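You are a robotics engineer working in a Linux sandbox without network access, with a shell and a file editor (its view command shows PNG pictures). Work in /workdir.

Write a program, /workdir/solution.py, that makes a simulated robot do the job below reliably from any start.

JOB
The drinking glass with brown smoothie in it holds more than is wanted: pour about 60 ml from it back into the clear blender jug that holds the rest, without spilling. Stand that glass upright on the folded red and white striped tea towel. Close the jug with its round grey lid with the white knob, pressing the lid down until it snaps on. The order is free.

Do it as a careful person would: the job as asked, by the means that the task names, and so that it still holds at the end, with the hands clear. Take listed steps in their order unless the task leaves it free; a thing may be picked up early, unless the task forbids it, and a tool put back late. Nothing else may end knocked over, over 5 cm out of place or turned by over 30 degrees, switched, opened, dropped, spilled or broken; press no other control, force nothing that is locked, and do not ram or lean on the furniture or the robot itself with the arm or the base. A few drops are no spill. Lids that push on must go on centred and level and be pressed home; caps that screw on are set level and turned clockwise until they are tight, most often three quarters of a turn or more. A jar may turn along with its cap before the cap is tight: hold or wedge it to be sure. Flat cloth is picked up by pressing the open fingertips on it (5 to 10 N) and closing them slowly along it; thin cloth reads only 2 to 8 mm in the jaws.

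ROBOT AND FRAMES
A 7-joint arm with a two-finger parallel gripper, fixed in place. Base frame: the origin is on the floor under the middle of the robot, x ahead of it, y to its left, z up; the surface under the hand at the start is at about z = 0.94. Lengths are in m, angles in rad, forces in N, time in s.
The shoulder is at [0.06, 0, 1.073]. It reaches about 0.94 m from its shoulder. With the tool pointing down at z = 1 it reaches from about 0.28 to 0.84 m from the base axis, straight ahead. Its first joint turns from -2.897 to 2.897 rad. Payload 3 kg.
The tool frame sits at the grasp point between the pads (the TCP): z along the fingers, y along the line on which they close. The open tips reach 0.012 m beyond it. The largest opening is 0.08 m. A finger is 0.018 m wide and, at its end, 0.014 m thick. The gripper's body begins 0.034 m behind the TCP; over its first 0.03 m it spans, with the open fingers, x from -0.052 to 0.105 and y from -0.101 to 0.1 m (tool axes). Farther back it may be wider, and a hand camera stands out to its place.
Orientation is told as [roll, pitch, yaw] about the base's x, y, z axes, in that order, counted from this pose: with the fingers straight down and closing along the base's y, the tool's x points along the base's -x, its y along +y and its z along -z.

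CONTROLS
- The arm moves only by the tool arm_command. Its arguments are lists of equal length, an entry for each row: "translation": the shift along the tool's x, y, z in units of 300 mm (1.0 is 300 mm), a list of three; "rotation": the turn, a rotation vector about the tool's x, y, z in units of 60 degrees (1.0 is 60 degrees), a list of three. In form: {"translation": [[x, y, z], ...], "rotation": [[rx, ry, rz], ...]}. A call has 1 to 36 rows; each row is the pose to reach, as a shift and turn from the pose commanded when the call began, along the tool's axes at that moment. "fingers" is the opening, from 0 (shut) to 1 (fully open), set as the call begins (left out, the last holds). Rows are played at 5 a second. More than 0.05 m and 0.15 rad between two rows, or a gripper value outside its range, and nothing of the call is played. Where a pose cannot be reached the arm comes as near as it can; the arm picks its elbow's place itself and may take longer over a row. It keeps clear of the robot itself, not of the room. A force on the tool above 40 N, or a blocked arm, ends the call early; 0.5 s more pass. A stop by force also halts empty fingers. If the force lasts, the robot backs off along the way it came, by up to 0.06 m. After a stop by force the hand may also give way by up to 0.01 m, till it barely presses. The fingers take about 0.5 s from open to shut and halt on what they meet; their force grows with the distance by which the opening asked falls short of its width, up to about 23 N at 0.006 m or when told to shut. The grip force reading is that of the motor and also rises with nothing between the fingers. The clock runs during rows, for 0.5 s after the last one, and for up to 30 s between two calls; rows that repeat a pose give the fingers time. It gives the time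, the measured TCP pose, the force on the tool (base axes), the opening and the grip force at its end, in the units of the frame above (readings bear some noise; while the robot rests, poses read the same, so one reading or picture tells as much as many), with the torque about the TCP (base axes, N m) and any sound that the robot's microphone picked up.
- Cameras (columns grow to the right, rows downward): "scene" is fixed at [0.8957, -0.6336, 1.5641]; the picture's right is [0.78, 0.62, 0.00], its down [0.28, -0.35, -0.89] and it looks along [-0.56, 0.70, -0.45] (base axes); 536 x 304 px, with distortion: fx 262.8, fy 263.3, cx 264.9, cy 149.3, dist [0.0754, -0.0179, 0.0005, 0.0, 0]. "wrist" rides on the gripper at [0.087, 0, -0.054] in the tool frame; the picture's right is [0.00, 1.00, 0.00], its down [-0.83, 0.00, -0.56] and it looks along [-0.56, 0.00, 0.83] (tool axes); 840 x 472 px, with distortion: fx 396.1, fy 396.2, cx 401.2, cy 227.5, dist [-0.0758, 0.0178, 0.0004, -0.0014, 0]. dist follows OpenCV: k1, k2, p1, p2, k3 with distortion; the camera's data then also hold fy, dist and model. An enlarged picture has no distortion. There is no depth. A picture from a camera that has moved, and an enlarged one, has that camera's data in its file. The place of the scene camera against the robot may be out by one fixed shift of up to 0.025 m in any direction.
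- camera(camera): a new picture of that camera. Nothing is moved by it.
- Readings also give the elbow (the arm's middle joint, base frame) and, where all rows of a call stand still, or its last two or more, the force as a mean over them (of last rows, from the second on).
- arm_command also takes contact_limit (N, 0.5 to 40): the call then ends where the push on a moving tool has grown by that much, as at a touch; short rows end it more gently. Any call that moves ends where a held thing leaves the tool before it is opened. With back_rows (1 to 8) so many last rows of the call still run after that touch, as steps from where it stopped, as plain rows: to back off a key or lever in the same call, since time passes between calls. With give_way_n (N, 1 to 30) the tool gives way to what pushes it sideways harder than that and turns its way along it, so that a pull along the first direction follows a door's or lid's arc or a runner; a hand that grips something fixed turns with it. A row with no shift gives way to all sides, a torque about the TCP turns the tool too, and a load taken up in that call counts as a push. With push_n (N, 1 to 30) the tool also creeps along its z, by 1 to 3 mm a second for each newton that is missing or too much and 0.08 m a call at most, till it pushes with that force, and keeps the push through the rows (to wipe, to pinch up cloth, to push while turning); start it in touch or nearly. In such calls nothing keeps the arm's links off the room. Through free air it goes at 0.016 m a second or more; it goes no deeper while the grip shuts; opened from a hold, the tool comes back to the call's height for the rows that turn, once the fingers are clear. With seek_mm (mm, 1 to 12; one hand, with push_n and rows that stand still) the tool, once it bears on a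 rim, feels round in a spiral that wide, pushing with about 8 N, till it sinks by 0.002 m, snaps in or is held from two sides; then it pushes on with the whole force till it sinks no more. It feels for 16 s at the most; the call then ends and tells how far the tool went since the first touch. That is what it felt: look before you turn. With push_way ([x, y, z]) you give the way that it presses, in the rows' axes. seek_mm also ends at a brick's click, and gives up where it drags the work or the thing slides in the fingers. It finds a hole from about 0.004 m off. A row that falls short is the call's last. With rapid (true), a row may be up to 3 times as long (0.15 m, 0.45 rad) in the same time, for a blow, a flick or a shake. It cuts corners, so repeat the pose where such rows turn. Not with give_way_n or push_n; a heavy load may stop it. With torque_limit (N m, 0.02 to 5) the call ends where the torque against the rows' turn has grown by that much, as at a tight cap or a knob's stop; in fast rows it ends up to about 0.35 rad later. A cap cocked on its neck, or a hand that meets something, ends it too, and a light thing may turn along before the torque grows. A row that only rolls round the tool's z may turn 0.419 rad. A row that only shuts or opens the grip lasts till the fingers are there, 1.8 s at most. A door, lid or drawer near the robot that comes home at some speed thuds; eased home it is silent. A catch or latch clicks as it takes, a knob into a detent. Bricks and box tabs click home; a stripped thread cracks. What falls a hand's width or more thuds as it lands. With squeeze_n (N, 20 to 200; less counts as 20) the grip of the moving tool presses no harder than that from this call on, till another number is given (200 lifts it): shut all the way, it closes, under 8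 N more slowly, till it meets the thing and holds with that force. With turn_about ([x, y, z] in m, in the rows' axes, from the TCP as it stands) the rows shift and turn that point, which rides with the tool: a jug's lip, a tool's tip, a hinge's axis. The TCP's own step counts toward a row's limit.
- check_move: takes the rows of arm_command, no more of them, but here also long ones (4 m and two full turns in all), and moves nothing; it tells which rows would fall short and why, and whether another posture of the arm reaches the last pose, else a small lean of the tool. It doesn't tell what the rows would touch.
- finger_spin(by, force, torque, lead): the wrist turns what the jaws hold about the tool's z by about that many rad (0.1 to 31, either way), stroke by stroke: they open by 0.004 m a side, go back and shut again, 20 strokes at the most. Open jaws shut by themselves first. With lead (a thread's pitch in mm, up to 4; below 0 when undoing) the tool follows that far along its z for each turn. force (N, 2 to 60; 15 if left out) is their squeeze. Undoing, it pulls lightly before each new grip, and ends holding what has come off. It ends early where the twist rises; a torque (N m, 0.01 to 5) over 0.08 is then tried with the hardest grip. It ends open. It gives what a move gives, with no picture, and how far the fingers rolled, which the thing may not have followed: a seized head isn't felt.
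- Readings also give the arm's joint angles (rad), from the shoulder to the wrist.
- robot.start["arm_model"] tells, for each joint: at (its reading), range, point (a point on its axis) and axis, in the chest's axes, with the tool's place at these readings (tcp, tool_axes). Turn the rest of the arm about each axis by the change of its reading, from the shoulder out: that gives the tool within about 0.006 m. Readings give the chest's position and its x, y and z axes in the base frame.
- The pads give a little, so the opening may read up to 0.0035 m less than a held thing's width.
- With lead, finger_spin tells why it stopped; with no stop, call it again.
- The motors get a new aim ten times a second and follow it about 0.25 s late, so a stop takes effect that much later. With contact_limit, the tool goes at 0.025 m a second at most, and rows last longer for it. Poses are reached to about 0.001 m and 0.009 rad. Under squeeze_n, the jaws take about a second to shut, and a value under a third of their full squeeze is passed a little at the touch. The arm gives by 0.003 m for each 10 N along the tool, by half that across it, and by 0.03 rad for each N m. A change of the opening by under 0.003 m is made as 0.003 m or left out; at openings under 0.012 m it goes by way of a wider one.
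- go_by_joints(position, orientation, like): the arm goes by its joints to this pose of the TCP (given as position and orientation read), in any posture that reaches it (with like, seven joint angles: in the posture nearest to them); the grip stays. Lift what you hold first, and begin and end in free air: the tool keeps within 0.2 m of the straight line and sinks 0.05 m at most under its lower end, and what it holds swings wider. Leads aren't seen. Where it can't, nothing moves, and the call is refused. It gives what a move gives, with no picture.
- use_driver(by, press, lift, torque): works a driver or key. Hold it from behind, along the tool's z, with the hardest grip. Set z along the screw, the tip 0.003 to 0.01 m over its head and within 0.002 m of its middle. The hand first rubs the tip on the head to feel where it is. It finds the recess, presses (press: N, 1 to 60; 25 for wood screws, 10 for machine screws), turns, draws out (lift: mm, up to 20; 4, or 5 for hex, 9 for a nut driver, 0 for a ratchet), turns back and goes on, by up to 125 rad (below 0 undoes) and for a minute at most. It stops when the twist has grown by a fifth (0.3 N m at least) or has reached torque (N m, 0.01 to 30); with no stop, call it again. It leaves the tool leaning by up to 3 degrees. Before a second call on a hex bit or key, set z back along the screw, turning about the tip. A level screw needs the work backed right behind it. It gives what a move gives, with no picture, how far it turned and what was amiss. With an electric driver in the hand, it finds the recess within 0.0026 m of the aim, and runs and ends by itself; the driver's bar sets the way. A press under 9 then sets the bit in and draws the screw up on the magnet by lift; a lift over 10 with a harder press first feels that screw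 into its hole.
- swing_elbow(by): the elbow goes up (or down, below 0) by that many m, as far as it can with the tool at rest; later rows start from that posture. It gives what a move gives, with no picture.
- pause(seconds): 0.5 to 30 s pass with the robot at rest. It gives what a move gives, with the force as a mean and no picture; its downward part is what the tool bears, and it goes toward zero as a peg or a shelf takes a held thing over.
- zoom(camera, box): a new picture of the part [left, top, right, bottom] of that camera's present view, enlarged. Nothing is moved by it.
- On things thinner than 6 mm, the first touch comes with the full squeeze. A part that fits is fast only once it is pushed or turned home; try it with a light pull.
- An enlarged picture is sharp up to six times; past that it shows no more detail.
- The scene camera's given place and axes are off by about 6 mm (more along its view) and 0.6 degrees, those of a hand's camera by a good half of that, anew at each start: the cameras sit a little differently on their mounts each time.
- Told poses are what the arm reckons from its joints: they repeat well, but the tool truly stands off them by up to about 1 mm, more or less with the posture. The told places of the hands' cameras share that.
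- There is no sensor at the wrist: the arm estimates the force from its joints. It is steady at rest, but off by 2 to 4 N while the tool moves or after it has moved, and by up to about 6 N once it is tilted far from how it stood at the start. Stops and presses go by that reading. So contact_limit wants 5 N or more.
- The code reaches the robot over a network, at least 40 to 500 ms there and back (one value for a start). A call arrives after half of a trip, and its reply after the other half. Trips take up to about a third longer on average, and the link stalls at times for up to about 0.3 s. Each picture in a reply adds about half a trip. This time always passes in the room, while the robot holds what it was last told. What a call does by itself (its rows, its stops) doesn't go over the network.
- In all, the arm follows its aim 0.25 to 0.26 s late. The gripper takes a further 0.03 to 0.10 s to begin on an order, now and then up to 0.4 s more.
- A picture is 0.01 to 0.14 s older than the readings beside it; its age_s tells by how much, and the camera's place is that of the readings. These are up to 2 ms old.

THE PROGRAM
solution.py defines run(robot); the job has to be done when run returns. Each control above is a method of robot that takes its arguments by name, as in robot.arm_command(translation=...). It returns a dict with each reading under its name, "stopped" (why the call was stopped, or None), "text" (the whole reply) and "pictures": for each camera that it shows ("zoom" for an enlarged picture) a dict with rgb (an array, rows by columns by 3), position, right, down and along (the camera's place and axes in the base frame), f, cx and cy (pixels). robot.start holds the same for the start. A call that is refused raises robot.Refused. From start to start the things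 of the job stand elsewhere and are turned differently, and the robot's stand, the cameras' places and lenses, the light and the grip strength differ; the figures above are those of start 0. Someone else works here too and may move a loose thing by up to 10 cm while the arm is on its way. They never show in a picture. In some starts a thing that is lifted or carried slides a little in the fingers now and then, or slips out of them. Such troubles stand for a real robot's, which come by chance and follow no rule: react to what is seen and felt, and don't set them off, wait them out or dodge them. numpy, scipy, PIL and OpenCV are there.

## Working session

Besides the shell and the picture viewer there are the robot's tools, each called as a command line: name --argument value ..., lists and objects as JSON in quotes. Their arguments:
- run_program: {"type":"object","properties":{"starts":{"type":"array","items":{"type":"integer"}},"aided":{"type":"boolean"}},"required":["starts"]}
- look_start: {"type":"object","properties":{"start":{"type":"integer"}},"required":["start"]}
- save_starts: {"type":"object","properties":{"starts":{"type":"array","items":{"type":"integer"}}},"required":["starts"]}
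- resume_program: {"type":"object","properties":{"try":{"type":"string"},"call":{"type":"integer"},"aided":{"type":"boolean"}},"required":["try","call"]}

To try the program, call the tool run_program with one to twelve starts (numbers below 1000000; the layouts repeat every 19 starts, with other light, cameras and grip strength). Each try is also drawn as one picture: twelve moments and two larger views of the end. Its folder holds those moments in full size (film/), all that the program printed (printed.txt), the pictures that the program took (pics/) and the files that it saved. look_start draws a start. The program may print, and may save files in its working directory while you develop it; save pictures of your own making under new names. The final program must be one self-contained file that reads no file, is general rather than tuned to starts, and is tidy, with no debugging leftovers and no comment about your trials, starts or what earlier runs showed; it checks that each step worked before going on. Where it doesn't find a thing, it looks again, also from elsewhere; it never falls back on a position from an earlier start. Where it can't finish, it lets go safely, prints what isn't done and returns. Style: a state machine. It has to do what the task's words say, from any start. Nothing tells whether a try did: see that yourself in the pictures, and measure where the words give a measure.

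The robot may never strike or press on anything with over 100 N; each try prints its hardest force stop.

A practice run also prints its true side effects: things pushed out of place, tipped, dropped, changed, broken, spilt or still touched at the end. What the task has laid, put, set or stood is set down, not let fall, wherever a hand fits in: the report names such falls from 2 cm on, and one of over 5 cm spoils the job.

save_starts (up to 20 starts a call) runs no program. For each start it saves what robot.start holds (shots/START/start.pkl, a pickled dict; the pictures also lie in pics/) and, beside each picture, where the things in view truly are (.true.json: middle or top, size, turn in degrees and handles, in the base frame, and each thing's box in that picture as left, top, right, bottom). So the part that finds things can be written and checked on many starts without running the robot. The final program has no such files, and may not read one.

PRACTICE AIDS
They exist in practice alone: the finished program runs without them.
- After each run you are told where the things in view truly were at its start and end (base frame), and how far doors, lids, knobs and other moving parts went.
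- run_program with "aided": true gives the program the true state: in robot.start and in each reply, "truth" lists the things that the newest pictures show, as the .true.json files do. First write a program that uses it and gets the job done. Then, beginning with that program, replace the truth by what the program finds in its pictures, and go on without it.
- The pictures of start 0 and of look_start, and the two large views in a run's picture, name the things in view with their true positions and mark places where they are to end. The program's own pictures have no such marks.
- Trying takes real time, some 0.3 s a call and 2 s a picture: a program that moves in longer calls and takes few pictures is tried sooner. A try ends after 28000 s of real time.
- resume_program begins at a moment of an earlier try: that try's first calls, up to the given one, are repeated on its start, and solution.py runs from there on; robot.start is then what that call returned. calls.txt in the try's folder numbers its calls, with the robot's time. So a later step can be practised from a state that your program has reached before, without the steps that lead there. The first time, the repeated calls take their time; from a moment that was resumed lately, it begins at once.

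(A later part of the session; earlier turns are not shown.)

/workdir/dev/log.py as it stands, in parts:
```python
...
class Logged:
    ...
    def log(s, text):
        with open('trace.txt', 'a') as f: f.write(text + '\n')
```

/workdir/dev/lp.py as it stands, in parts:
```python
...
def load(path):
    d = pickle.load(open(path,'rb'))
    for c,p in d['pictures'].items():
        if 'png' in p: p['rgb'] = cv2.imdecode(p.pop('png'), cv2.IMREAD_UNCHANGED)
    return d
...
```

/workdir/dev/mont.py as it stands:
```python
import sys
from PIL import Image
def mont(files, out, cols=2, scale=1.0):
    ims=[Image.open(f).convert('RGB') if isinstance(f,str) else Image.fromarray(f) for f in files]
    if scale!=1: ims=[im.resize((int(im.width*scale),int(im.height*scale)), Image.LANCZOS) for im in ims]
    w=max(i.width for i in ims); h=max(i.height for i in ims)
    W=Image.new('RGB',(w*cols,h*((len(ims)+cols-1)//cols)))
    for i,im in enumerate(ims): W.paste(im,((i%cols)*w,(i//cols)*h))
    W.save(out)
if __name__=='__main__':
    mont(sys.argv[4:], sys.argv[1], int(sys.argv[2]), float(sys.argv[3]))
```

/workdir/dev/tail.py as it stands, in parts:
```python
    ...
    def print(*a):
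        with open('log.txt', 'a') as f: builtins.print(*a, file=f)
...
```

```bash
cd /workdir && cat src/60_job.py dev/log.py dev/tail.py
```

```text
# ---------------------------------------------------------------- the job

TRAVEL_Z = WORKTOP_Z + JUG_HEIGHT + 0.09
SEARCH_REACH = 0.14
SIDE_HEADINGS = rad(np.r_[10:50:5, 50:151:10])
TOP_HEADINGS = rad(np.arange(80, 281, 20))
GLASS_DIP = rad(14)
GLASS_GRASP_HEIGHT = 0.046
GLASS_GRASP_AHEAD = 0.009
KNOB_GRASP_HEIGHT = 0.0375
POUR_CLEARANCE = 0.02
POUR_LEAD = 0.02
POUR_TOLERANCE_ML = 2.5
LID_BALLS = np.array([[0.05 * np.cos(a), 0.05 * np.sin(a), 0.02, 0.02] for a in rad(np.arange(0, 360, 45))])


def raised(pose, z=TRAVEL_Z):
    return hand_pose(at_height(pose, max(pose[2], z)), *pose[3:])


def around(place, reach=SEARCH_REACH):
    return disc_cells(place, reach)


class Job:
    """The state machine. Each state is a method that does one step, checks it and names the next state."""

    def __init__(self, robot):
        self.robot, self.arm, self.camera, self.room = robot, Arm(robot), Camera(), Room()
        self.grip = None
        self.full_ml = self.left_ml = None
        self.pour_lag = rad(2.0)

    # ------------------------------------------------------------ looking and travelling

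    def view(self, reply):
        return View(reply["pictures"]["wrist"], self.camera, self.arm.position, self.arm.axes, self.arm.gap)

    def look(self):
        return self.view(self.robot.camera(camera="wrist"))

    def held_balls(self):
        if self.grip is None:
            return NOTHING_HELD
        return np.column_stack([on_glass(self.grip, 0.0, 0.0, np.array([-0.025, -0.055, -0.082])), [0.045, 0.038, 0.034]])

    def travel(self, plans, extra=0.0, aim=(), aimed_legs=0, held=None, pace=BRISK):
        """Picks the best of the plans (lists of poses), goes to its first pose and tells which it was."""
        obstacles, aimed_at = self.room.obstacles(*aim)
        for _ in range(2):
            here, routes = self.arm.pose, []
            for goal, *rest in plans:
                reach, angle, z, heading, dip = to_polar(raised(goal))
                inner = from_polar([np.clip(reach, 0.4, 0.6), angle, z, max(heading, rad(55)), dip])
                routes += [[here, goal, goal, *rest], [here, raised(goal), goal, *rest],
                           [raised(here), raised(goal), goal, *rest], [raised(here, here[2] + 0.08), inner, goal, *rest]]
            index, cost = self.arm.choose(routes, obstacles, np.repeat(np.broadcast_to(extra, len(plans)), 4),
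                                          held=self.held_balls() if held is None else held,
                                          aimed_at=aimed_at, last_legs=aimed_legs)
            print('   route', index, round(cost, 2), None if index is None else np.degrees(to_polar(routes[index][2])[3]).round())
            if cost < 0.8 * COLLISION:
                self.arm.move(*routes[index][:3], pace=pace)
                return index // 4
            self.arm.raise_elbow()
        raise Trouble("no clear way was found")

    def look_down(self, place, height, distance=0.31):
        """A picture of a point over the worktop, from as nearly straight above as the arm gets."""
        choices = list(itertools.product(rad(np.arange(35, 171, 15)), (90, 80, 70, 60)))
        self.travel([[camera_pose(place + height * UP, azimuth(place) + heading, rad(slope), distance)]
                     for heading, slope in choices], [(90 - slope) / 7 for _, slope in choices])
        return self.look()

    # ------------------------------------------------------------ survey

    def survey(self):
        arm, room = self.arm, self.room
        arm.raise_elbow()
        side = 1 if azimuth(arm.pose) > 0 else -1
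        views = []
        for angle in side * rad([42, 0, -42]):
            arm.move(from_polar([0.34, angle, WORKTOP_Z + 0.5, np.pi, rad(80)]))
            views.append(self.look())
        for angle in rad([-56, -28, 0, 28])[::side]:
            eye = at_height(SHOULDER + 0.68 * heading_vector(angle), WORKTOP_Z + 0.48)
            arm.move(camera_pose(eye, angle + rad(60), rad(85), 0.0))
            views.append(self.look())
        for _ in range(2):
            calibrate(views, self.camera)
        bare = bare_cells(views)
        room.outline_worktop(bare.any(0))
        area = ndimage.binary_dilation(room.worktop, iterations=6)

        def in_survey(finder, score, least):
            for spot in best_spots(score * area, least):
                for view in sorted(views, key=lambda view: apart(view.position, spot))[:4]:
                    found = finder(view, around(spot, 0.03))
                    if found is not None:
                        return found
            return None

        room.glass = in_survey(find_glass, glass_map(views), 0.03)
        room.lid = in_survey(find_lid, lid_map(views), 0.3)
        room.towel, room.towel_turn = in_survey(find_towel, towel_map(views), 0.25) or (None, 0.0)
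        alone = ramp(blur(bare.any(0), 20.0) - blur(bare.any(0), 5.0), 0.0, 0.25)
        for spot in best_spots(jug_map(views) * ndimage.binary_erosion(room.worktop, iterations=12) * alone, 0.15):
            room.jug = spot
            if self.see_jug():
                break
        else:
            room.jug = None
        room.map_clutter(views, bare)
        print('   found', room.glass, room.lid, room.towel, room.jug, room.jug_level, room.handle, self.camera.error)
        if any(place is None for place in (room.glass, room.lid, room.towel, room.jug)):
            raise Trouble("not all things were found")
        return self.take_glass

    def see_jug(self):
        room = self.room
        for _ in range(3):
            view = self.look_down(room.jug, JUG_USUAL_LEVEL)
            found = find_jug(view, around(room.jug))
            if found is None:
                return False
            moved = apart(found[0], room.jug)
            room.jug, room.jug_level = found
            room.handle = find_handle(view, room.jug)
            if moved < 0.03:
                break
        return True

    # ------------------------------------------------------------ the glass

    def take_glass(self):
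        arm, room = self.arm, self.room

        def approach(heading):
            stops = ((0.16, 0.18), (0.075, 0.09), (0.04, GLASS_GRASP_HEIGHT), (GLASS_GRASP_AHEAD, GLASS_GRASP_HEIGHT),
                     (GLASS_GRASP_AHEAD, 0.2))
            return [hand_pose(room.glass - behind * heading_vector(heading) + (room.glass_foot + height) * UP,
                              heading, GLASS_DIP) for behind, height in stops]

        def see_glass():
            place = find_glass(self.look(), around(room.glass), room.glass_foot)
            if place is None:
                raise Trouble("the glass is not where it was")
            moved, room.glass = apart(place, room.glass), place
            print('   glass', place, round(moved, 4))
            return moved

        for _ in range(4):
            headings = azimuth(room.glass) + SIDE_HEADINGS
            heading = headings[self.travel([approach(heading) for heading in headings], aim=["glass"], aimed_legs=4)]
            if see_glass() > 0.012:
                continue
            arm.move(approach(heading)[1], pace=CAREFUL)
            if see_glass() <= 0.012:
                break
            arm.move(raised(arm.pose, WORKTOP_Z + room.glass_foot + 0.18), pace=CAREFUL)
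        else:
            raise Trouble("the glass does not stay in one place")
        *_, before, grasp, lifted = approach(heading)
        arm.move(before, pace=CAREFUL)
        arm.settle(before)
        arm.move(grasp, pace=SLOW)
        arm.stay(1.2, fingers=0.0)
        rim = room.glass + (room.glass_foot + GLASS_HEIGHT - BEAD_RADIUS) * UP
        self.grip = np.r_[(rim - grasp[:3]) @ tool_axes(*grasp[3:]), GLASS_DIP, 0.0]
        self.check_grip()
        room.glass = None
        arm.move(lifted, pace=CAREFUL)
        self.check_grip()
        return self.pour

    def check_grip(self):
        """Reads anew how the glass sits in the hand, and gives the picture."""
        view = self.look()
        grip = see_grip(view, self.grip) if 0.06 < self.arm.gap < 0.0785 else None
        if grip is None:
            raise Trouble("the glass is not in the hand")
        print('   grip', (grip[:3] * 1000).round(1), np.degrees(grip[3:]).round(1), self.arm.gap)
        self.grip = grip
        return view

    def pour_pose(self, heading, tilt, back=0.0):
        """The glass tilted with its lip over the jug's mouth and its foot clear of the jug's rim."""
        height = JUG_HEIGHT + POUR_CLEARANCE + GLASS_HEIGHT * max(np.cos(tilt + BORE_TAPER), 0.0)
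        lip = self.room.jug + height * UP - (POUR_LEAD + back) * heading_vector(heading)
        return pose_with(on_glass(self.grip, np.array([GLASS_RIM_RADIUS]), 0.0, 0.0)[0], lip, heading, self.grip[3] + tilt)

    def tip(self, heading, tilt, pace, back=0.0):
        now = self.arm.pose[4] - self.grip[3]
        steps = int(abs(tilt - now) / rad(8)) + 2
        self.arm.move(*(self.pour_pose(heading, angle, back) for angle in np.linspace(now, tilt, steps)[1:]), pace=pace)

    def read_volume(self):
        self.arm.stay(0.8, trust=0.6)
        volume = see_volume(self.check_grip(), self.grip)
        if volume is None:
            raise Trouble("the level in the glass cannot be read")
        print('   volume', round(volume, 1))
        return volume

    def pour(self):
        room = self.room
        headings = azimuth(room.jug) + SIDE_HEADINGS
        heading = headings[self.travel([[self.pour_pose(heading, tilt) for tilt in rad([0, 30, 60, 88])]
                                        for heading in headings], aim=["jug"], aimed_legs=3, pace=CAREFUL)]
        self.left_ml = self.read_volume()
        self.full_ml = self.full_ml or self.left_ml
        target = self.full_ml - WANTED_ML
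        for attempt in range(6):
            excess = self.left_ml - target
            if excess < POUR_TOLERANCE_ML:
                return self.stand_glass
            self.tip(heading, min(rad(45), brimming_tilt(self.left_ml) - rad(15)), CAREFUL, back=0.02)
            view = self.check_grip()
            hide_glass(view, self.grip, self.left_ml)
            place = glimpse_jug(view, around(room.jug), room.jug_level)
            print('   jug seen', None if place is None else (place - room.jug).round(4))
            aim = target + 0.15 * excess * (excess > 20)
            tilt = brimming_tilt(aim) + self.pour_lag
            self.tip(heading, brimming_tilt(self.left_ml) - rad(3), CAREFUL)
            self.tip(heading, tilt, (0.004, rad(0.8)))
            self.arm.stay(2.5, trust=0.6)
            reached = np.arccos((self.arm.axes @ glass_axes(self.grip))[2, 2])
            self.tip(heading, 0.0, CAREFUL)
            self.left_ml = self.read_volume()
            self.pour_lag = reached - brimming_tilt(self.left_ml)
            print('   tilt', np.degrees([tilt, reached, self.pour_lag]).round(2), 'poured', round(self.full_ml - self.left_ml, 1))
        return self.stand_glass

    def stand_glass(self):
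        arm, room = self.arm, self.room

        def over(heading, height, back=0.0):
            foot = on_glass(self.grip, np.zeros(1), 0.0, BEAD_RADIUS - GLASS_HEIGHT)[0]
            place = room.towel + (TOWEL_HEIGHT + height) * UP - back * heading_vector(heading)
            return pose_with(foot, place, heading, self.grip[3])

        headings = azimuth(room.towel) + SIDE_HEADINGS
        stops = ((0.14, 0.12), (0.06, 0.07), (0.01, 0.0), (0.0, 0.0), (0.0, 0.04), (0.045, 0.07), (0.14, 0.12))
        heading = headings[self.travel([[over(heading, *stop) for stop in stops] for heading in headings],
                                       aim=["towel"], aimed_legs=6, pace=CAREFUL)]
        for stop in stops[1:3]:
            self.check_grip()
            self.robot.camera(camera="scene")
            arm.move(over(heading, *stop), pace=CAREFUL)
        self.check_grip()
        self.robot.camera(camera="scene")
        touched = arm.touch(over(heading, -0.008), 6.0)
        print('   touch', touched, (arm.position[2] - over(heading, 0)[2]).round(4), arm.force)
        arm.stay(1.0, fingers=1.0)
        here = arm.pose
        room.glass, room.glass_foot, self.grip = room.towel.copy(), TOWEL_HEIGHT, None

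        def behind(back, height):
            return hand_pose(here[:3] - back * heading_vector(heading) + height * UP, *here[3:])

        arm.move(behind(0.04, 0.0), pace=SLOW)
        arm.move(behind(0.07, 0.045), behind(0.12, 0.14), pace=CAREFUL)
        print('   standing', find_glass(self.look(), around(room.glass), TOWEL_HEIGHT), room.towel)
        return self.take_lid

    # ------------------------------------------------------------ the lid

    def take_lid(self):
        arm, room = self.arm, self.room
        if not self.see_jug():
            raise Trouble("the jug is not where it was")
        print('   jug', room.jug, room.jug_level, room.handle)

        def approach(heading):
            return [hand_pose(room.lid + (room.lid_foot + height) * UP + ahead * heading_vector(heading), heading, rad(90))
                    for height, ahead in ((0.22, 0.03), (0.1, 0.0), (KNOB_GRASP_HEIGHT, 0.0))]

        def see_lid():
            place = find_lid(self.look(), around(room.lid), room.lid_foot)
            if place is None:
                raise Trouble("the lid is not where it was")
            moved, room.lid = apart(place, room.lid), place
            print('   lid', place, round(moved, 4))
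            return moved

        for _ in range(4):
            headings = azimuth(room.lid) + TOP_HEADINGS
            heading = headings[self.travel([approach(heading) for heading in headings], aim=["lid"], aimed_legs=1)]
            if see_lid() > 0.015:
                continue
            arm.move(approach(heading)[1], pace=CAREFUL)
            if see_lid() <= 0.015:
                break
        else:
            raise Trouble("the lid does not stay in one place")
        _, above, grasp = approach(heading)
        arm.move(raised(grasp, grasp[2] + 0.015), pace=CAREFUL)
        arm.move(grasp, pace=SLOW)
        arm.settle(grasp)
        arm.stay(1.2, fingers=0.0)
        self.look()
        room.lid = None
        arm.move(above, pace=CAREFUL)
        self.look()
        print('   gap', arm.gap)
        return self.close_jug

    def close_jug(self):
        arm, room = self.arm, self.room
        home = JUG_HEIGHT - LID_PLUG + KNOB_GRASP_HEIGHT

        def over(heading, height, back=0.0, left=0.0):
            shift = left * heading_vector(heading + np.pi / 2) - back * heading_vector(heading)
            return hand_pose(room.jug + (home + height) * UP + shift, heading, rad(90))

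        headings = azimuth(room.jug) + TOP_HEADINGS
        stops = ((0.06, 0.03, 0.13), (0.06, 0.03, -0.13), (0.03, 0, 0), (0.0, 0, 0))
        heading = headings[self.travel([[over(heading, *stop) for stop in stops] for heading in headings],
                                       aim=["jug"], aimed_legs=2, held=LID_BALLS)]
        self.look()
        for stop in stops[1:3]:
            arm.move(over(heading, *stop))
            self.look()
        arm.move(over(heading, 0.014), pace=SLOW)
        arm.settle(over(heading, 0.014))
        unloaded = arm.force
        touched = arm.touch(over(heading, -0.006), 6.0)
        print('   touch', touched, (arm.position - over(heading, 0)[:3]).round(4), arm.force, arm.reading.get("heard"))
        for push in (15, 22, 30):
            if "snap" in arm.reading["text"]:
                break
            arm.stay(2.0, push_n=push)
            print('   push', (arm.position - over(heading, 0)[:3]).round(4), arm.force, arm.reading.get("heard"))
        for _ in range(4):
            load = arm.force[2] - unloaded[2]
            if load < 3.0:
                break
            arm.aim = arm.position
            arm.play([raised(arm.pose, arm.position[2] + 0.00035 * load)] * 3, trust=1.0)
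            print('   unload', (arm.position - over(heading, 0)[:3]).round(4), arm.force)
        arm.stay(1.0, fingers=1.0)
        arm.move(over(heading, 0.03), pace=SLOW)
        arm.move(over(heading, 0.09))
        print('   lid on', find_lid(self.look(), around(room.jug), JUG_HEIGHT - LID_PLUG), room.jug)
        return None

    def run(self):
        state = self.survey
        while state:
            print(state.__name__, self.arm.reading["t"])
            self.robot.tag = state.__name__
            try:
                state = state()
            except Trouble as trouble:
                print("Trouble:", trouble)
                return


def run(robot):
    Job(robot).run()
import pickle as _pickle
class Logged:
    """development wrapper: saves pictures with truth, prints readings"""
    def __init__(s, robot):
        s._r = robot; s.start = robot.start; s.Refused = robot.Refused; s.n = 0; s.last = robot.start; s.tag = 'start'
        s.save(robot.start)
    def save(s, rep):
        d = {k: v for k, v in rep.items() if k != 'pictures'}
        d['pictures'] = {}
        for c, p in rep['pictures'].items():
            p = dict(p); p['png'] = cv2.imencode('.png', p.pop('rgb'))[1]; d['pictures'][c] = p
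        d['reading'] = {k: v for k, v in s.last.items() if k not in ('pictures', 'text')}
        _pickle.dump(d, open(f'{s.n:03d}_{s.tag}.pkl', 'wb')); s.n += 1
    def __getattr__(s, name):
        f = getattr(s._r, name)
        def call(**kw):
            rep = f(**kw)
            if 'position' in rep:
                s.last = rep
                s.log(f"{name} n={len(kw.get('translation', []))} { {k: v for k, v in kw.items() if k not in ('translation', 'rotation')} } t={rep['t']} p={rep['position']} F={rep['force']} gap={rep['finger_gap']} q={rep['joint angles']} {rep['stopped'] or ''} {rep.get('heard', '')}" + ''.join(' | ' + l for l in rep['text'].split('\n') if 'reach' in l))
            elif name == 'check_move' and 'every row' not in rep['text']: s.log('check_move ' + rep['text'])
            if rep.get('pictures'): s.save(rep); s.log(f'picture {s.n-1} {s.tag}')
            if 'truth' in rep: s.truth = rep['truth']
            return rep
        return call
    def log(s, text):
        with open('trace.txt', 'a') as f: f.write(text + '\n')

_run = run
def run(robot):
    np.set_printoptions(suppress=True, precision=4, linewidth=200)
    import builtins
    global print
    def print(*a):
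        with open('log.txt', 'a') as f: builtins.print(*a, file=f)
    robot = Logged(robot)
    def audit():
        p = robot.start['pictures']['scene']
        t = next((t for t in robot.start.get('truth', []) if t['name'] == 'blender jug'), None)
        if t is None: return
        l = (np.array(t['centre']) + 0.015 * UP - p['position']); z = l @ p['along']
        u, v = p['cx'] + p['f'] * (l @ p['right']) / z, p['cy'] + p['f'] * (l @ p['down']) / z
        robot.tag = 'audit'; robot.zoom(camera='scene', box=[int(u - 50), int(v - 28), int(u + 50), int(v + 28)])
    audit()
    _run(robot)
    audit()
```

View /workdir/start0/pics/000_scene.png

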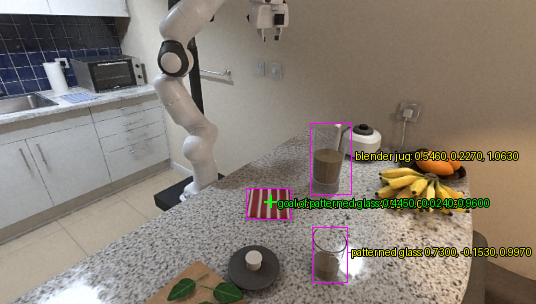

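```bash
cd /workdir && ls runs && ls runs/012_start41 && cat runs/012_start41/log.txt && cat runs/012_start41/printed.txt | tail -20; cat dev/t22.py dev/t16.py dev/vis.py dev/lp.py dev/cal.py
```

```text
002_start5
003_start2
004_start17
005_start17
006_start17
007_start0
007_start1
007_start9
008_start19
008_start20
008_start21
008_start22
008_start23
008_start24
008_start25
008_start26
008_start27
008_start28
009_start29
009_start30
009_start31
009_start32
009_start33
009_start34
009_start35
009_start36
009_start37
010_start38
011_start38
012_start39
012_start40
012_start41
012_start42
000_start.pkl
001_audit.pkl
002_survey.pkl
003_survey.pkl
004_survey.pkl
005_survey.pkl
006_survey.pkl
007_survey.pkl
008_survey.pkl
009_survey.pkl
010_take_glass.pkl
011_take_glass.pkl
012_take_glass.pkl
013_take_glass.pkl
014_pour.pkl
015_pour.pkl
016_pour.pkl
017_pour.pkl
018_pour.pkl
019_stand_glass.pkl
020_stand_glass.pkl
021_stand_glass.pkl
022_stand_glass.pkl
023_stand_glass.pkl
024_stand_glass.pkl
025_stand_glass.pkl
026_take_lid.pkl
027_take_lid.pkl
028_take_lid.pkl
029_take_lid.pkl
030_take_lid.pkl
031_close_jug.pkl
032_close_jug.pkl
033_close_jug.pkl
034_close_jug.pkl
035_audit.pkl
calls.txt
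film
film.png
log.txt
pics
printed.txt
solution.py
trace.txt
survey 0.0
   route 33 0.09 69.0
   found [ 0.863  -0.0956  0.94  ] [ 0.6302 -0.2211  0.94  ] [ 0.6779 -0.027   0.94  ] [0.6242 0.2634 0.94  ] 0.14123377232606066 1.5707963267948966 [ 0.0017  0.0009  0.0008 -0.0011 -0.0028 -0.004 ]
take_glass 41.0
   route 8 2.02 25.0
   glass [ 0.8614 -0.0962  0.94  ] 0.0017
   glass [ 0.8608 -0.0966  0.94  ] 0.0007
   grip [65.6  0.8 -6.6] [12.4  0.4] 0.0716
   grip [66.4  0.5 -6.6] [13.8  0.1] 0.0716
pour 62.8
   route 41 2.54 76.0
   grip [66.  -0.1 -6. ] [12.9  0.4] 0.0716
   volume 103.5
   grip [66.   0.  -6.1] [14.4  0.1] 0.0716
   jug seen [-0.0001 -0.0012  0.    ]
   grip [66.1  0.2 -6.1] [12.9  0.3] 0.0716
   volume 61.2
   tilt [73.86 73.87  3.44] poured 42.3
   grip [66.2  0.3 -6.1] [14.5  0.2] 0.0716
   jug seen [0.0002 0.0011 0.    ]
   grip [66.3  0.  -5.9] [13.   0.3] 0.0716
   volume 45.8
   tilt [76.85 76.68  3.69] poured 57.6
stand_glass 116.0
   route 35 0.84 60.0
   grip [66.1  0.5 -6.5] [12.5  0.8] 0.0716
   grip [65.2  0.  -6.3] [10.8 -0. ] 0.0716
   grip [65.5  0.5 -6.2] [12.1  0.5] 0.0716
   touch True -0.001 [ 1.3  0.6 -0.8]
   standing [ 0.6821 -0.0231  0.94  ] [ 0.6779 -0.027   0.94  ]
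take_lid 143.0
   route 33 0.4 69.0
   jug [0.624  0.2637 0.94  ] 0.14697409216254428 1.5707963267948966
   route 0 0.32 77.0
   lid [ 0.6298 -0.2207  0.94  ] 0.0006
   lid [ 0.6295 -0.2211  0.94  ] 0.0005
   gap 0.0374
close_jug 166.0
   route 23 2.25 191.0
   touch True [ 0.0007  0.0003 -0.0011] [0.1 0.4 2.2] None
   push [ 0.0005  0.0003 -0.0014] [ 1.32  1.52 12.5 ] None
   push [ 0.0009  0.0007 -0.0025] [ 3.33  2.58 20.41] snap
   unload [ 0.001   0.0008 -0.0025] [2.14 2.45 8.01]
   unload [ 0.0009  0.0007 -0.0025] [1.59 2.08 2.76]
   unload [ 0.0004  0.0005 -0.0024] [1.64 1.76 1.32]
   lid on [0.6238 0.2644 0.94  ] [0.624  0.2637 0.94  ]
from vis import *
np.set_printoptions(suppress=True,linewidth=200,precision=1)
for run in sys.argv[1:]:
    vs=calibrated(run); T=truths(vs[:9]); side=[]
    lidpos=next((v.truth['blender lid'] for v in vs if 'blender lid' in v.truth),None)
    for v in vs:
        r=load(v.file)['reading']; name=v.file[-20:].split('/')[-1]
        if 0.03<r['finger_gap']<0.045:
            g=see_lid_edge(v,np.array([0,0,0.02,rad(90),0])); print(name,g[:3]*1000,np.degrees(g[3:]),see_lid_edge.q)
            hide_lid(v,g)
            if v.tag=='close_jug':
                p=glimpse_jug([v],T['jug'],0.1475); print('   jug',None if p is None else (p-T['jug'])*1000,glimpse_jug.q if hasattr(glimpse_jug,'q') else '')
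                side.append(v)
                if len(side)==2: p=glimpse_jug(side,T['jug'],0.1475); print('   both',None if p is None else (p-T['jug'])*1000,glimpse_jug.q)
        elif v.tag in('take_lid','close_jug') and 'blender lid' in v.truth:
            t=v.truth['blender lid']; c=np.array(t['centre'])-0.007*UP
            e=np.r_[(c-v.tcp)@v.tool+[0.004,0.003,0.008],np.arctan2(-v.tool[2,2],v.tool[2,0]),0]; g=see_lid_edge(v,e)
            f=find_lid(v,disc_cells(c,0.1),c[2]-0.0175-0.94)
            print(name,'lid edge',None if g is None else ((v.tcp+v.tool@g[:3]-c)*1000,np.degrees(held_tilt(v.tool,g)).round(1)),see_lid_edge.q,'knob',None if f is None else (f-c)[:2]*1000)
        if v.tag in ('stand_glass','survey'):
            if 0.06<r['finger_gap']<0.078:
                g,vol=see_held_glass(v,np.array([0.0667,0,-0.0074,rad(14),0])); hide_glass(v,g,vol)
            find_towel.q=None; f=find_towel(v,disc_cells(T['towel'],0.14))
            print(name,'towel',None if f is None else ((f[0]-T['towel'])[:2]*1000,round(np.degrees(f[1]))),find_towel.q)
        if v.tag=='pour' and abs(v.tool[2,2])>0.6:
            g,vol=see_held_glass(v,np.array([0.0667,0,-0.0074,rad(14),0])); hide_glass(v,g,vol or 80)
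            p=glimpse_jug([v],T['jug'],0.141+(90-(vol or 80))*1e-4); print(name,'   jug',None if p is None else (p-T['jug'])*1000,glimpse_jug.q)
from vis import *
np.set_printoptions(suppress=True,linewidth=200)
for run in sys.argv[1:]:
    g=np.array([0.0667,0,-0.0074,rad(14),0]); print(run)
    for v in calibrated(run):
        r=load(v.file)['reading']
        if not 0.06<r['finger_gap']<0.078: continue
        t0=time.time(); g2,vol=see_held_glass(v,g); dt=time.time()-t0
        t=v.truth.get('patterned glass'); e=''
        if g2 is not None:
            g=g2
            if t: e=((v.tcp+on_held(g,0,0,-0.0557)[0]@v.tool.T-t['centre'])*1000).round(1), t['tilt']
        print(v.file[-22:][-18:], (g[:3]*1000).round(1), np.degrees(g[3:]).round(1), 'tilt',round(np.degrees(held_tilt(v.tool,g)),1), 'V',vol and round(vol,1), see_held_glass.q[0], see_held_glass.q[1], *e, round(dt,2), '' if g2 is not None else 'NONE')
import sys, glob, time
sys.path.insert(0,'/workdir/dev')
from lp import *
for _f in sorted(glob.glob('/workdir/src/[1-5]*.py')): exec(compile(open(_f).read(), _f, 'exec'))
RUNS = sorted([r.split('/')[-1] for r in glob.glob('/workdir/runs/00[89]_*')], key=lambda r:int(r.split('start')[1]))
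def view_of(d, mount):
    r = d['reading']
    tool = Rotation.from_euler('xyz', r['orientation']).as_matrix() @ TOOL_DOWN
    v = View(pic(d), mount, np.array(r['position'], float), tool, r['finger_gap']); v.truth = {t['name']: t for t in d.get('truth', [])}
    return v
def views_of(run, mount=None, tag='*'):
    mount = mount or Camera(); vs = []
    for f in files(run, tag):
        if 'wrist' not in pickle.load(open(f,'rb'))['pictures']: continue
        v = view_of(load(f), mount); v.tag = f.split('/')[-1][4:-4]; v.file = f; vs.append(v)
    return vs, mount
def truths(vs):
    T = {}
    for v in vs: T.update(v.truth)
    out = {}
    t = T['blender jug']; out['jug'] = at_height(t['centre'], 0.94) + 0.023*heading_vector(rad(t['yaw'])); out['handle'] = wrap(rad(t['yaw'])+np.pi)
    for k, n in (('glass','patterned glass'),('lid','blender lid'),('towel','folded tea towel')):
        if n in T: out[k] = at_height(T[n]['centre'], 0.94)
    return out
def u8(a): return np.clip(a,0,255).astype(np.uint8)
def calibrated(run, tag='*'):
    m = Camera(); m.error, m.white = pickle.load(open("/workdir/dev/mounts.pkl","rb"))[run]
    return views_of(run, m, tag)[0]
def crop(v, p, half, size):
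    u = v.pixels(np.array(p)); return u8(cv2.resize(cv2.getRectSubPix(v.rgb, (2*half,2*half), tuple(map(float,u))), (size,size), interpolation=cv2.INTER_CUBIC))
import pickle, glob, sys, cv2, numpy as np
sys.path.insert(0,'/workdir/dev')
from mont import mont
def load(path):
    d = pickle.load(open(path,'rb'))
    for c,p in d['pictures'].items():
        if 'png' in p: p['rgb'] = cv2.imdecode(p.pop('png'), cv2.IMREAD_UNCHANGED)
    return d
def pic(d):
    p = d['pictures']; return p.get('wrist') or p.get('zoom') or p.get('scene')
def files(run, tag='*'): return sorted(glob.glob(f'/workdir/runs/{run}/[0-9][0-9][0-9]_{tag}.pkl'))
if __name__=='__main__':
    fs = files(sys.argv[1]); idx = [int(i) for i in sys.argv[4:]] or range(len(fs))
    mont([pic(load(fs[i]))['rgb'] for i in idx], '/workdir/pics/a.png', int(sys.argv[2]), float(sys.argv[3]))
from vis import *
import os
M = pickle.load(open('/workdir/dev/mounts.pkl','rb')) if os.path.exists('/workdir/dev/mounts.pkl') else {}
for run in (sys.argv[1:] or RUNS):
    vs, m = views_of(run); vs=[v for v in vs if v.tag in ('survey',)][:7]
    for n in range(2): calibrate(vs, m)
    M[run]=(m.error, m.white)
pickle.dump(M, open('/workdir/dev/mounts.pkl','wb'))
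```

View /workdir/runs/012_start41/film.png

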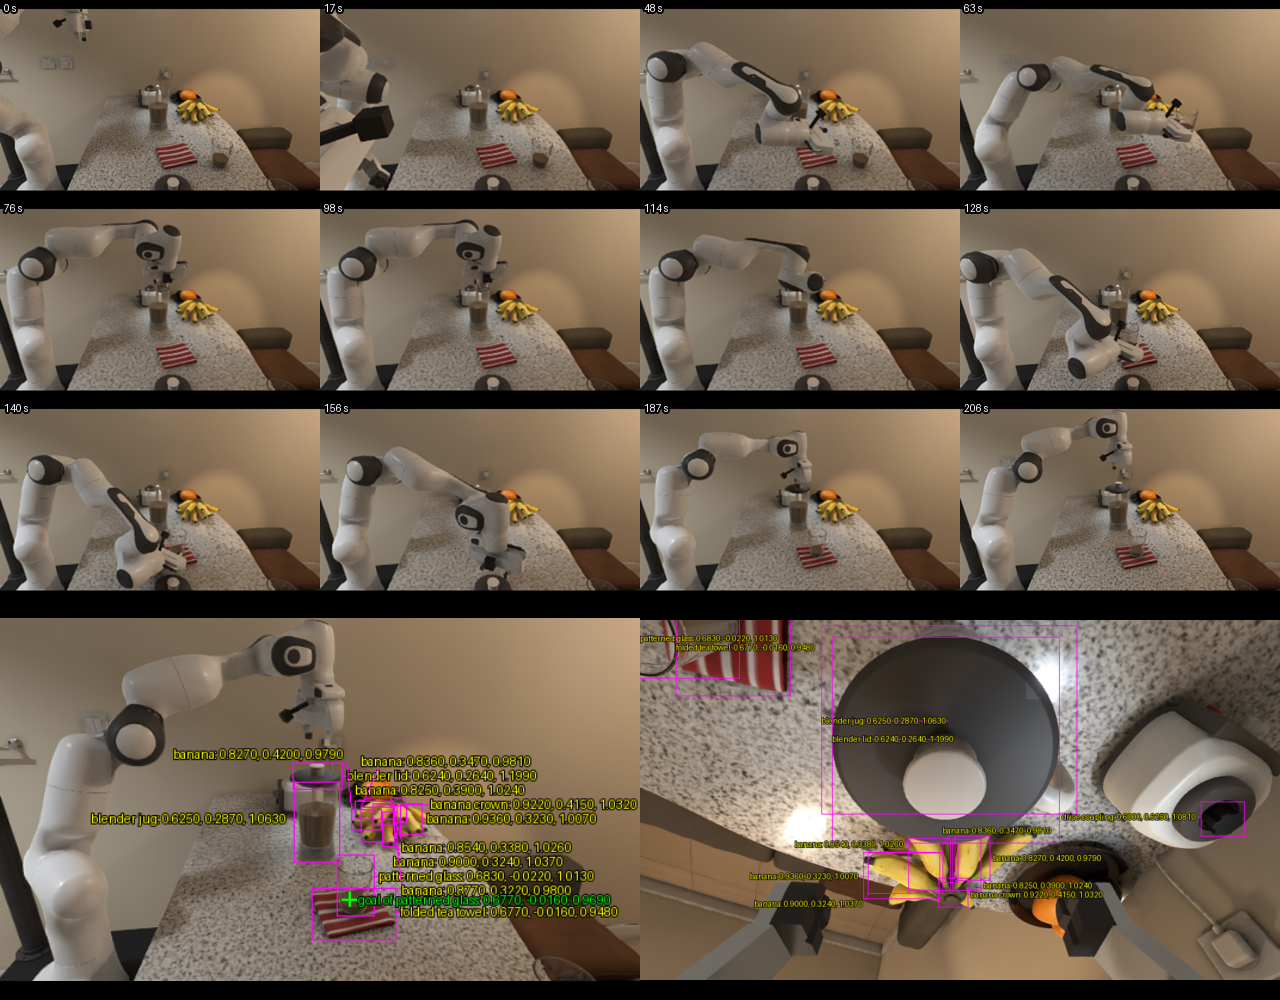

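```bash
cd /workdir && cat > dev/build.sh <<'EOF'
cd /workdir; python3 - "$@" <<'PY'
import glob, sys
parts=[open(f).read().strip('\n') for f in sorted(glob.glob('src/*.py'))]
if 'final' not in sys.argv: parts+=[open('dev/log.py').read(), open('dev/tail.py').read()]
else: parts=['\n'.join(l for l in p.split('\n') if not l.endswith('#D')) for p in parts]
open('solution.py','w').write('\n\n\n'.join(parts)+'\n')
PY
python3 -m pyflakes solution.py 2>/dev/null || python3 -c "import ast;ast.parse(open('/workdir/solution.py').read())"
EOF
python3 - <<'EOF'
import re
for f in ('src/52_find.py','src/54_held.py'):
    s=open(f).read()
    s='\n'.join(l+'  #D' if re.match(r'\s+\w+\.q = ',l) and not l.endswith('#D') else l for l in s.split('\n'))
    open(f,'w').write(s)
EOF
grep -n "#D" src/*.py; python3 -m pyflakes --version; head -30 runs/012_start41/trace.txt | cut -c1-250; grep -n "snap" runs/012_start41/trace.txt | cut -c1-300; for r in runs/012_start*; do python3 - <<EOF
import pickle
d=pickle.load(open('$r/000_start.pkl','rb')); print(d['position'], d['orientation'], d['joint angles'])
EOF
done
```

```text
src/52_find.py:149:    glimpse_jug.q = round(share, 2), round(float(votes.max()), 2)  #D
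src/52_find.py:208:        find_towel.q = round(float(scores.max()), 2), np.ptp(spots, axis=0).max().round(3)  #D
src/54_held.py:138:    see_held_glass.q = (round(float(on_rim), 2), round(float(on_shore), 2))  #D
src/54_held.py:180:    see_lid_edge.q = round(float(share), 2)  #D
picture 1 audit
swing_elbow n=0 {'by': 0.3} t=1.7 p=[0.2536, 0.2202, 1.4576] F=[0.1, 0.1, -0.1] gap=0.08 q=[0.501, -0.506, 0.178, 1.501, 0.103, 2.138, 0.714]   | out of reach, approached as far as the arm can: row 1
arm_command n=9 {} t=4.4 p=[0.313, 0.2276, 1.44] F=[-1.0, -2.6, 1.1] gap=0.08 q=[0.635, -0.272, 0.068, 1.332, 0.019, 2.257, -0.023]  
picture 2 survey
arm_command n=9 {} t=7.8 p=[0.4, -0.0007, 1.4402] F=[-0.8, -0.8, 0.4] gap=0.08 q=[0.339, -0.281, -0.241, 1.328, -0.056, 2.262, 0.08]  
picture 3 survey
arm_command n=9 {} t=11.1 p=[0.3121, -0.2268, 1.4407] F=[-0.1, -0.4, -1.2] gap=0.08 q=[0.106, -0.354, -0.552, 1.332, -0.171, 2.271, 0.23]  
picture 4 survey
arm_command n=23 {} t=17.2 p=[0.4072, -0.5659, 1.3238] F=[-0.8, 1.5, -0.8] gap=0.08 q=[-0.389, 0.391, -1.105, 1.253, 1.033, 1.616, 1.719]  
picture 5 survey
arm_command n=11 {} t=21.0 p=[0.6325, -0.337, 1.3234] F=[-0.7, -1.8, 0.2] gap=0.08 q=[0.003, 0.335, -0.939, 1.26, 0.949, 1.571, 1.738]  
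picture 6 survey
arm_command n=11 {} t=24.7 p=[0.7242, -0.0291, 1.3227] F=[-0.1, -0.8, -1.3] gap=0.08 q=[0.365, 0.29, -0.745, 1.265, 0.862, 1.525, 1.768]  
picture 7 survey
arm_command n=11 {} t=28.4 p=[0.6591, 0.2859, 1.3224] F=[-1.1, -1.3, 0.6] gap=0.08 q=[0.712, 0.251, -0.548, 1.283, 0.792, 1.485, 1.791]  
picture 8 survey
arm_command n=5 {} t=41.0 p=[0.6255, 0.2236, 1.2963] F=[1.1, -2.4, 0.4] gap=0.08 q=[0.726, 0.077, -0.56, 1.518, 0.635, 1.468, 1.702]  
picture 9 survey
arm_command n=16 {} t=48.2 p=[0.7068, -0.1324, 1.1199] F=[-0.1, 0.7, -0.5] gap=0.08 q=[0.581, 0.099, -0.852, 2.122, 2.166, 0.613, 0.831]  
picture 10 take_glass
arm_command n=8 {} t=51.8 p=[0.7889, -0.1135, 1.0301] F=[-0.4, 1.2, -0.4] gap=0.08 q=[0.471, 0.517, -0.754, 1.902, 2.4, 0.771, 0.846]  
picture 11 take_glass
arm_command n=5 {} t=54.7 p=[0.8224, -0.1055, 0.9857] F=[-0.9, 2.8, -1.2] gap=0.08 q=[0.436, 0.688, -0.721, 1.778, 2.489, 0.799, 0.857]  
arm_command n=6 {} t=56.8 p=[0.8518, -0.0989, 0.9864] F=[-1.3, 1.3, 0.6] gap=0.08 q=[0.408, 0.761, -0.696, 1.651, 2.484, 0.752, 0.909]  
arm_command n=6 {'fingers': 0.0} t=59.1 p=[0.8517, -0.0986, 0.9865] F=[-2.2, 1.6, -0.4] gap=0.0716 q=[0.405, 0.759, -0.695, 1.653, 2.477, 0.761, 0.911]  
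picture 12 take_glass
arm_command n=9 {} t=62.8 p=[0.8516, -0.0981, 1.1397] F=[-1.0, 2.5, -3.5] gap=0.0716 q=[0.461, 0.548, -0.742, 1.602, 2.164, 0.597, 1.169]  
picture 13 take_glass
arm_command n=22 {} t=69.6 p=[0.6287, 0.1914, 1.2519] F=[1.5, -1.9, -2.6] gap=0.0716 q=[0.548, 0.122, -0.606, 1.801, 1.363, 1.648, 1.21]  
arm_command n=4 {} t=71.3 p=[0.6287, 0.1914, 1.2521] F=[1.6, -1.9, -2.6] gap=0.0716 q=[0.548, 0.122, -0.606, 1.801, 1.363, 1.648, 1.21]  
83:arm_command n=10 {'push_n': 22} t=193.1 p=[0.6249, 0.2644, 1.21] F=[3.4, 3.3, 20.1] gap=0.0374 q=[0.784, 0.215, -0.4, 1.454, 0.087, 1.477, -0.052]  snap
[0.2861, 0.1759, 1.4698] [0.0, 0.0, 0.0] [0.356, -0.487, 0.155, 1.445, 0.087, 2.176, 0.543]
[0.3065, -0.2137, 1.3962] [0.0, 0.0, 0.0] [-0.436, -0.545, -0.157, 1.731, -0.087, 1.948, -0.604]
[0.2536, 0.2202, 1.4576] [0.002, 0.0, 0.0] [0.501, -0.506, 0.178, 1.501, 0.103, 2.138, 0.714]
[0.3718, 0.1483, 1.4287] [0.0, 0.0, 0.0] [0.258, -0.424, 0.113, 1.543, 0.052, 2.019, 0.384]
python3.13: No module named pyflakes
```

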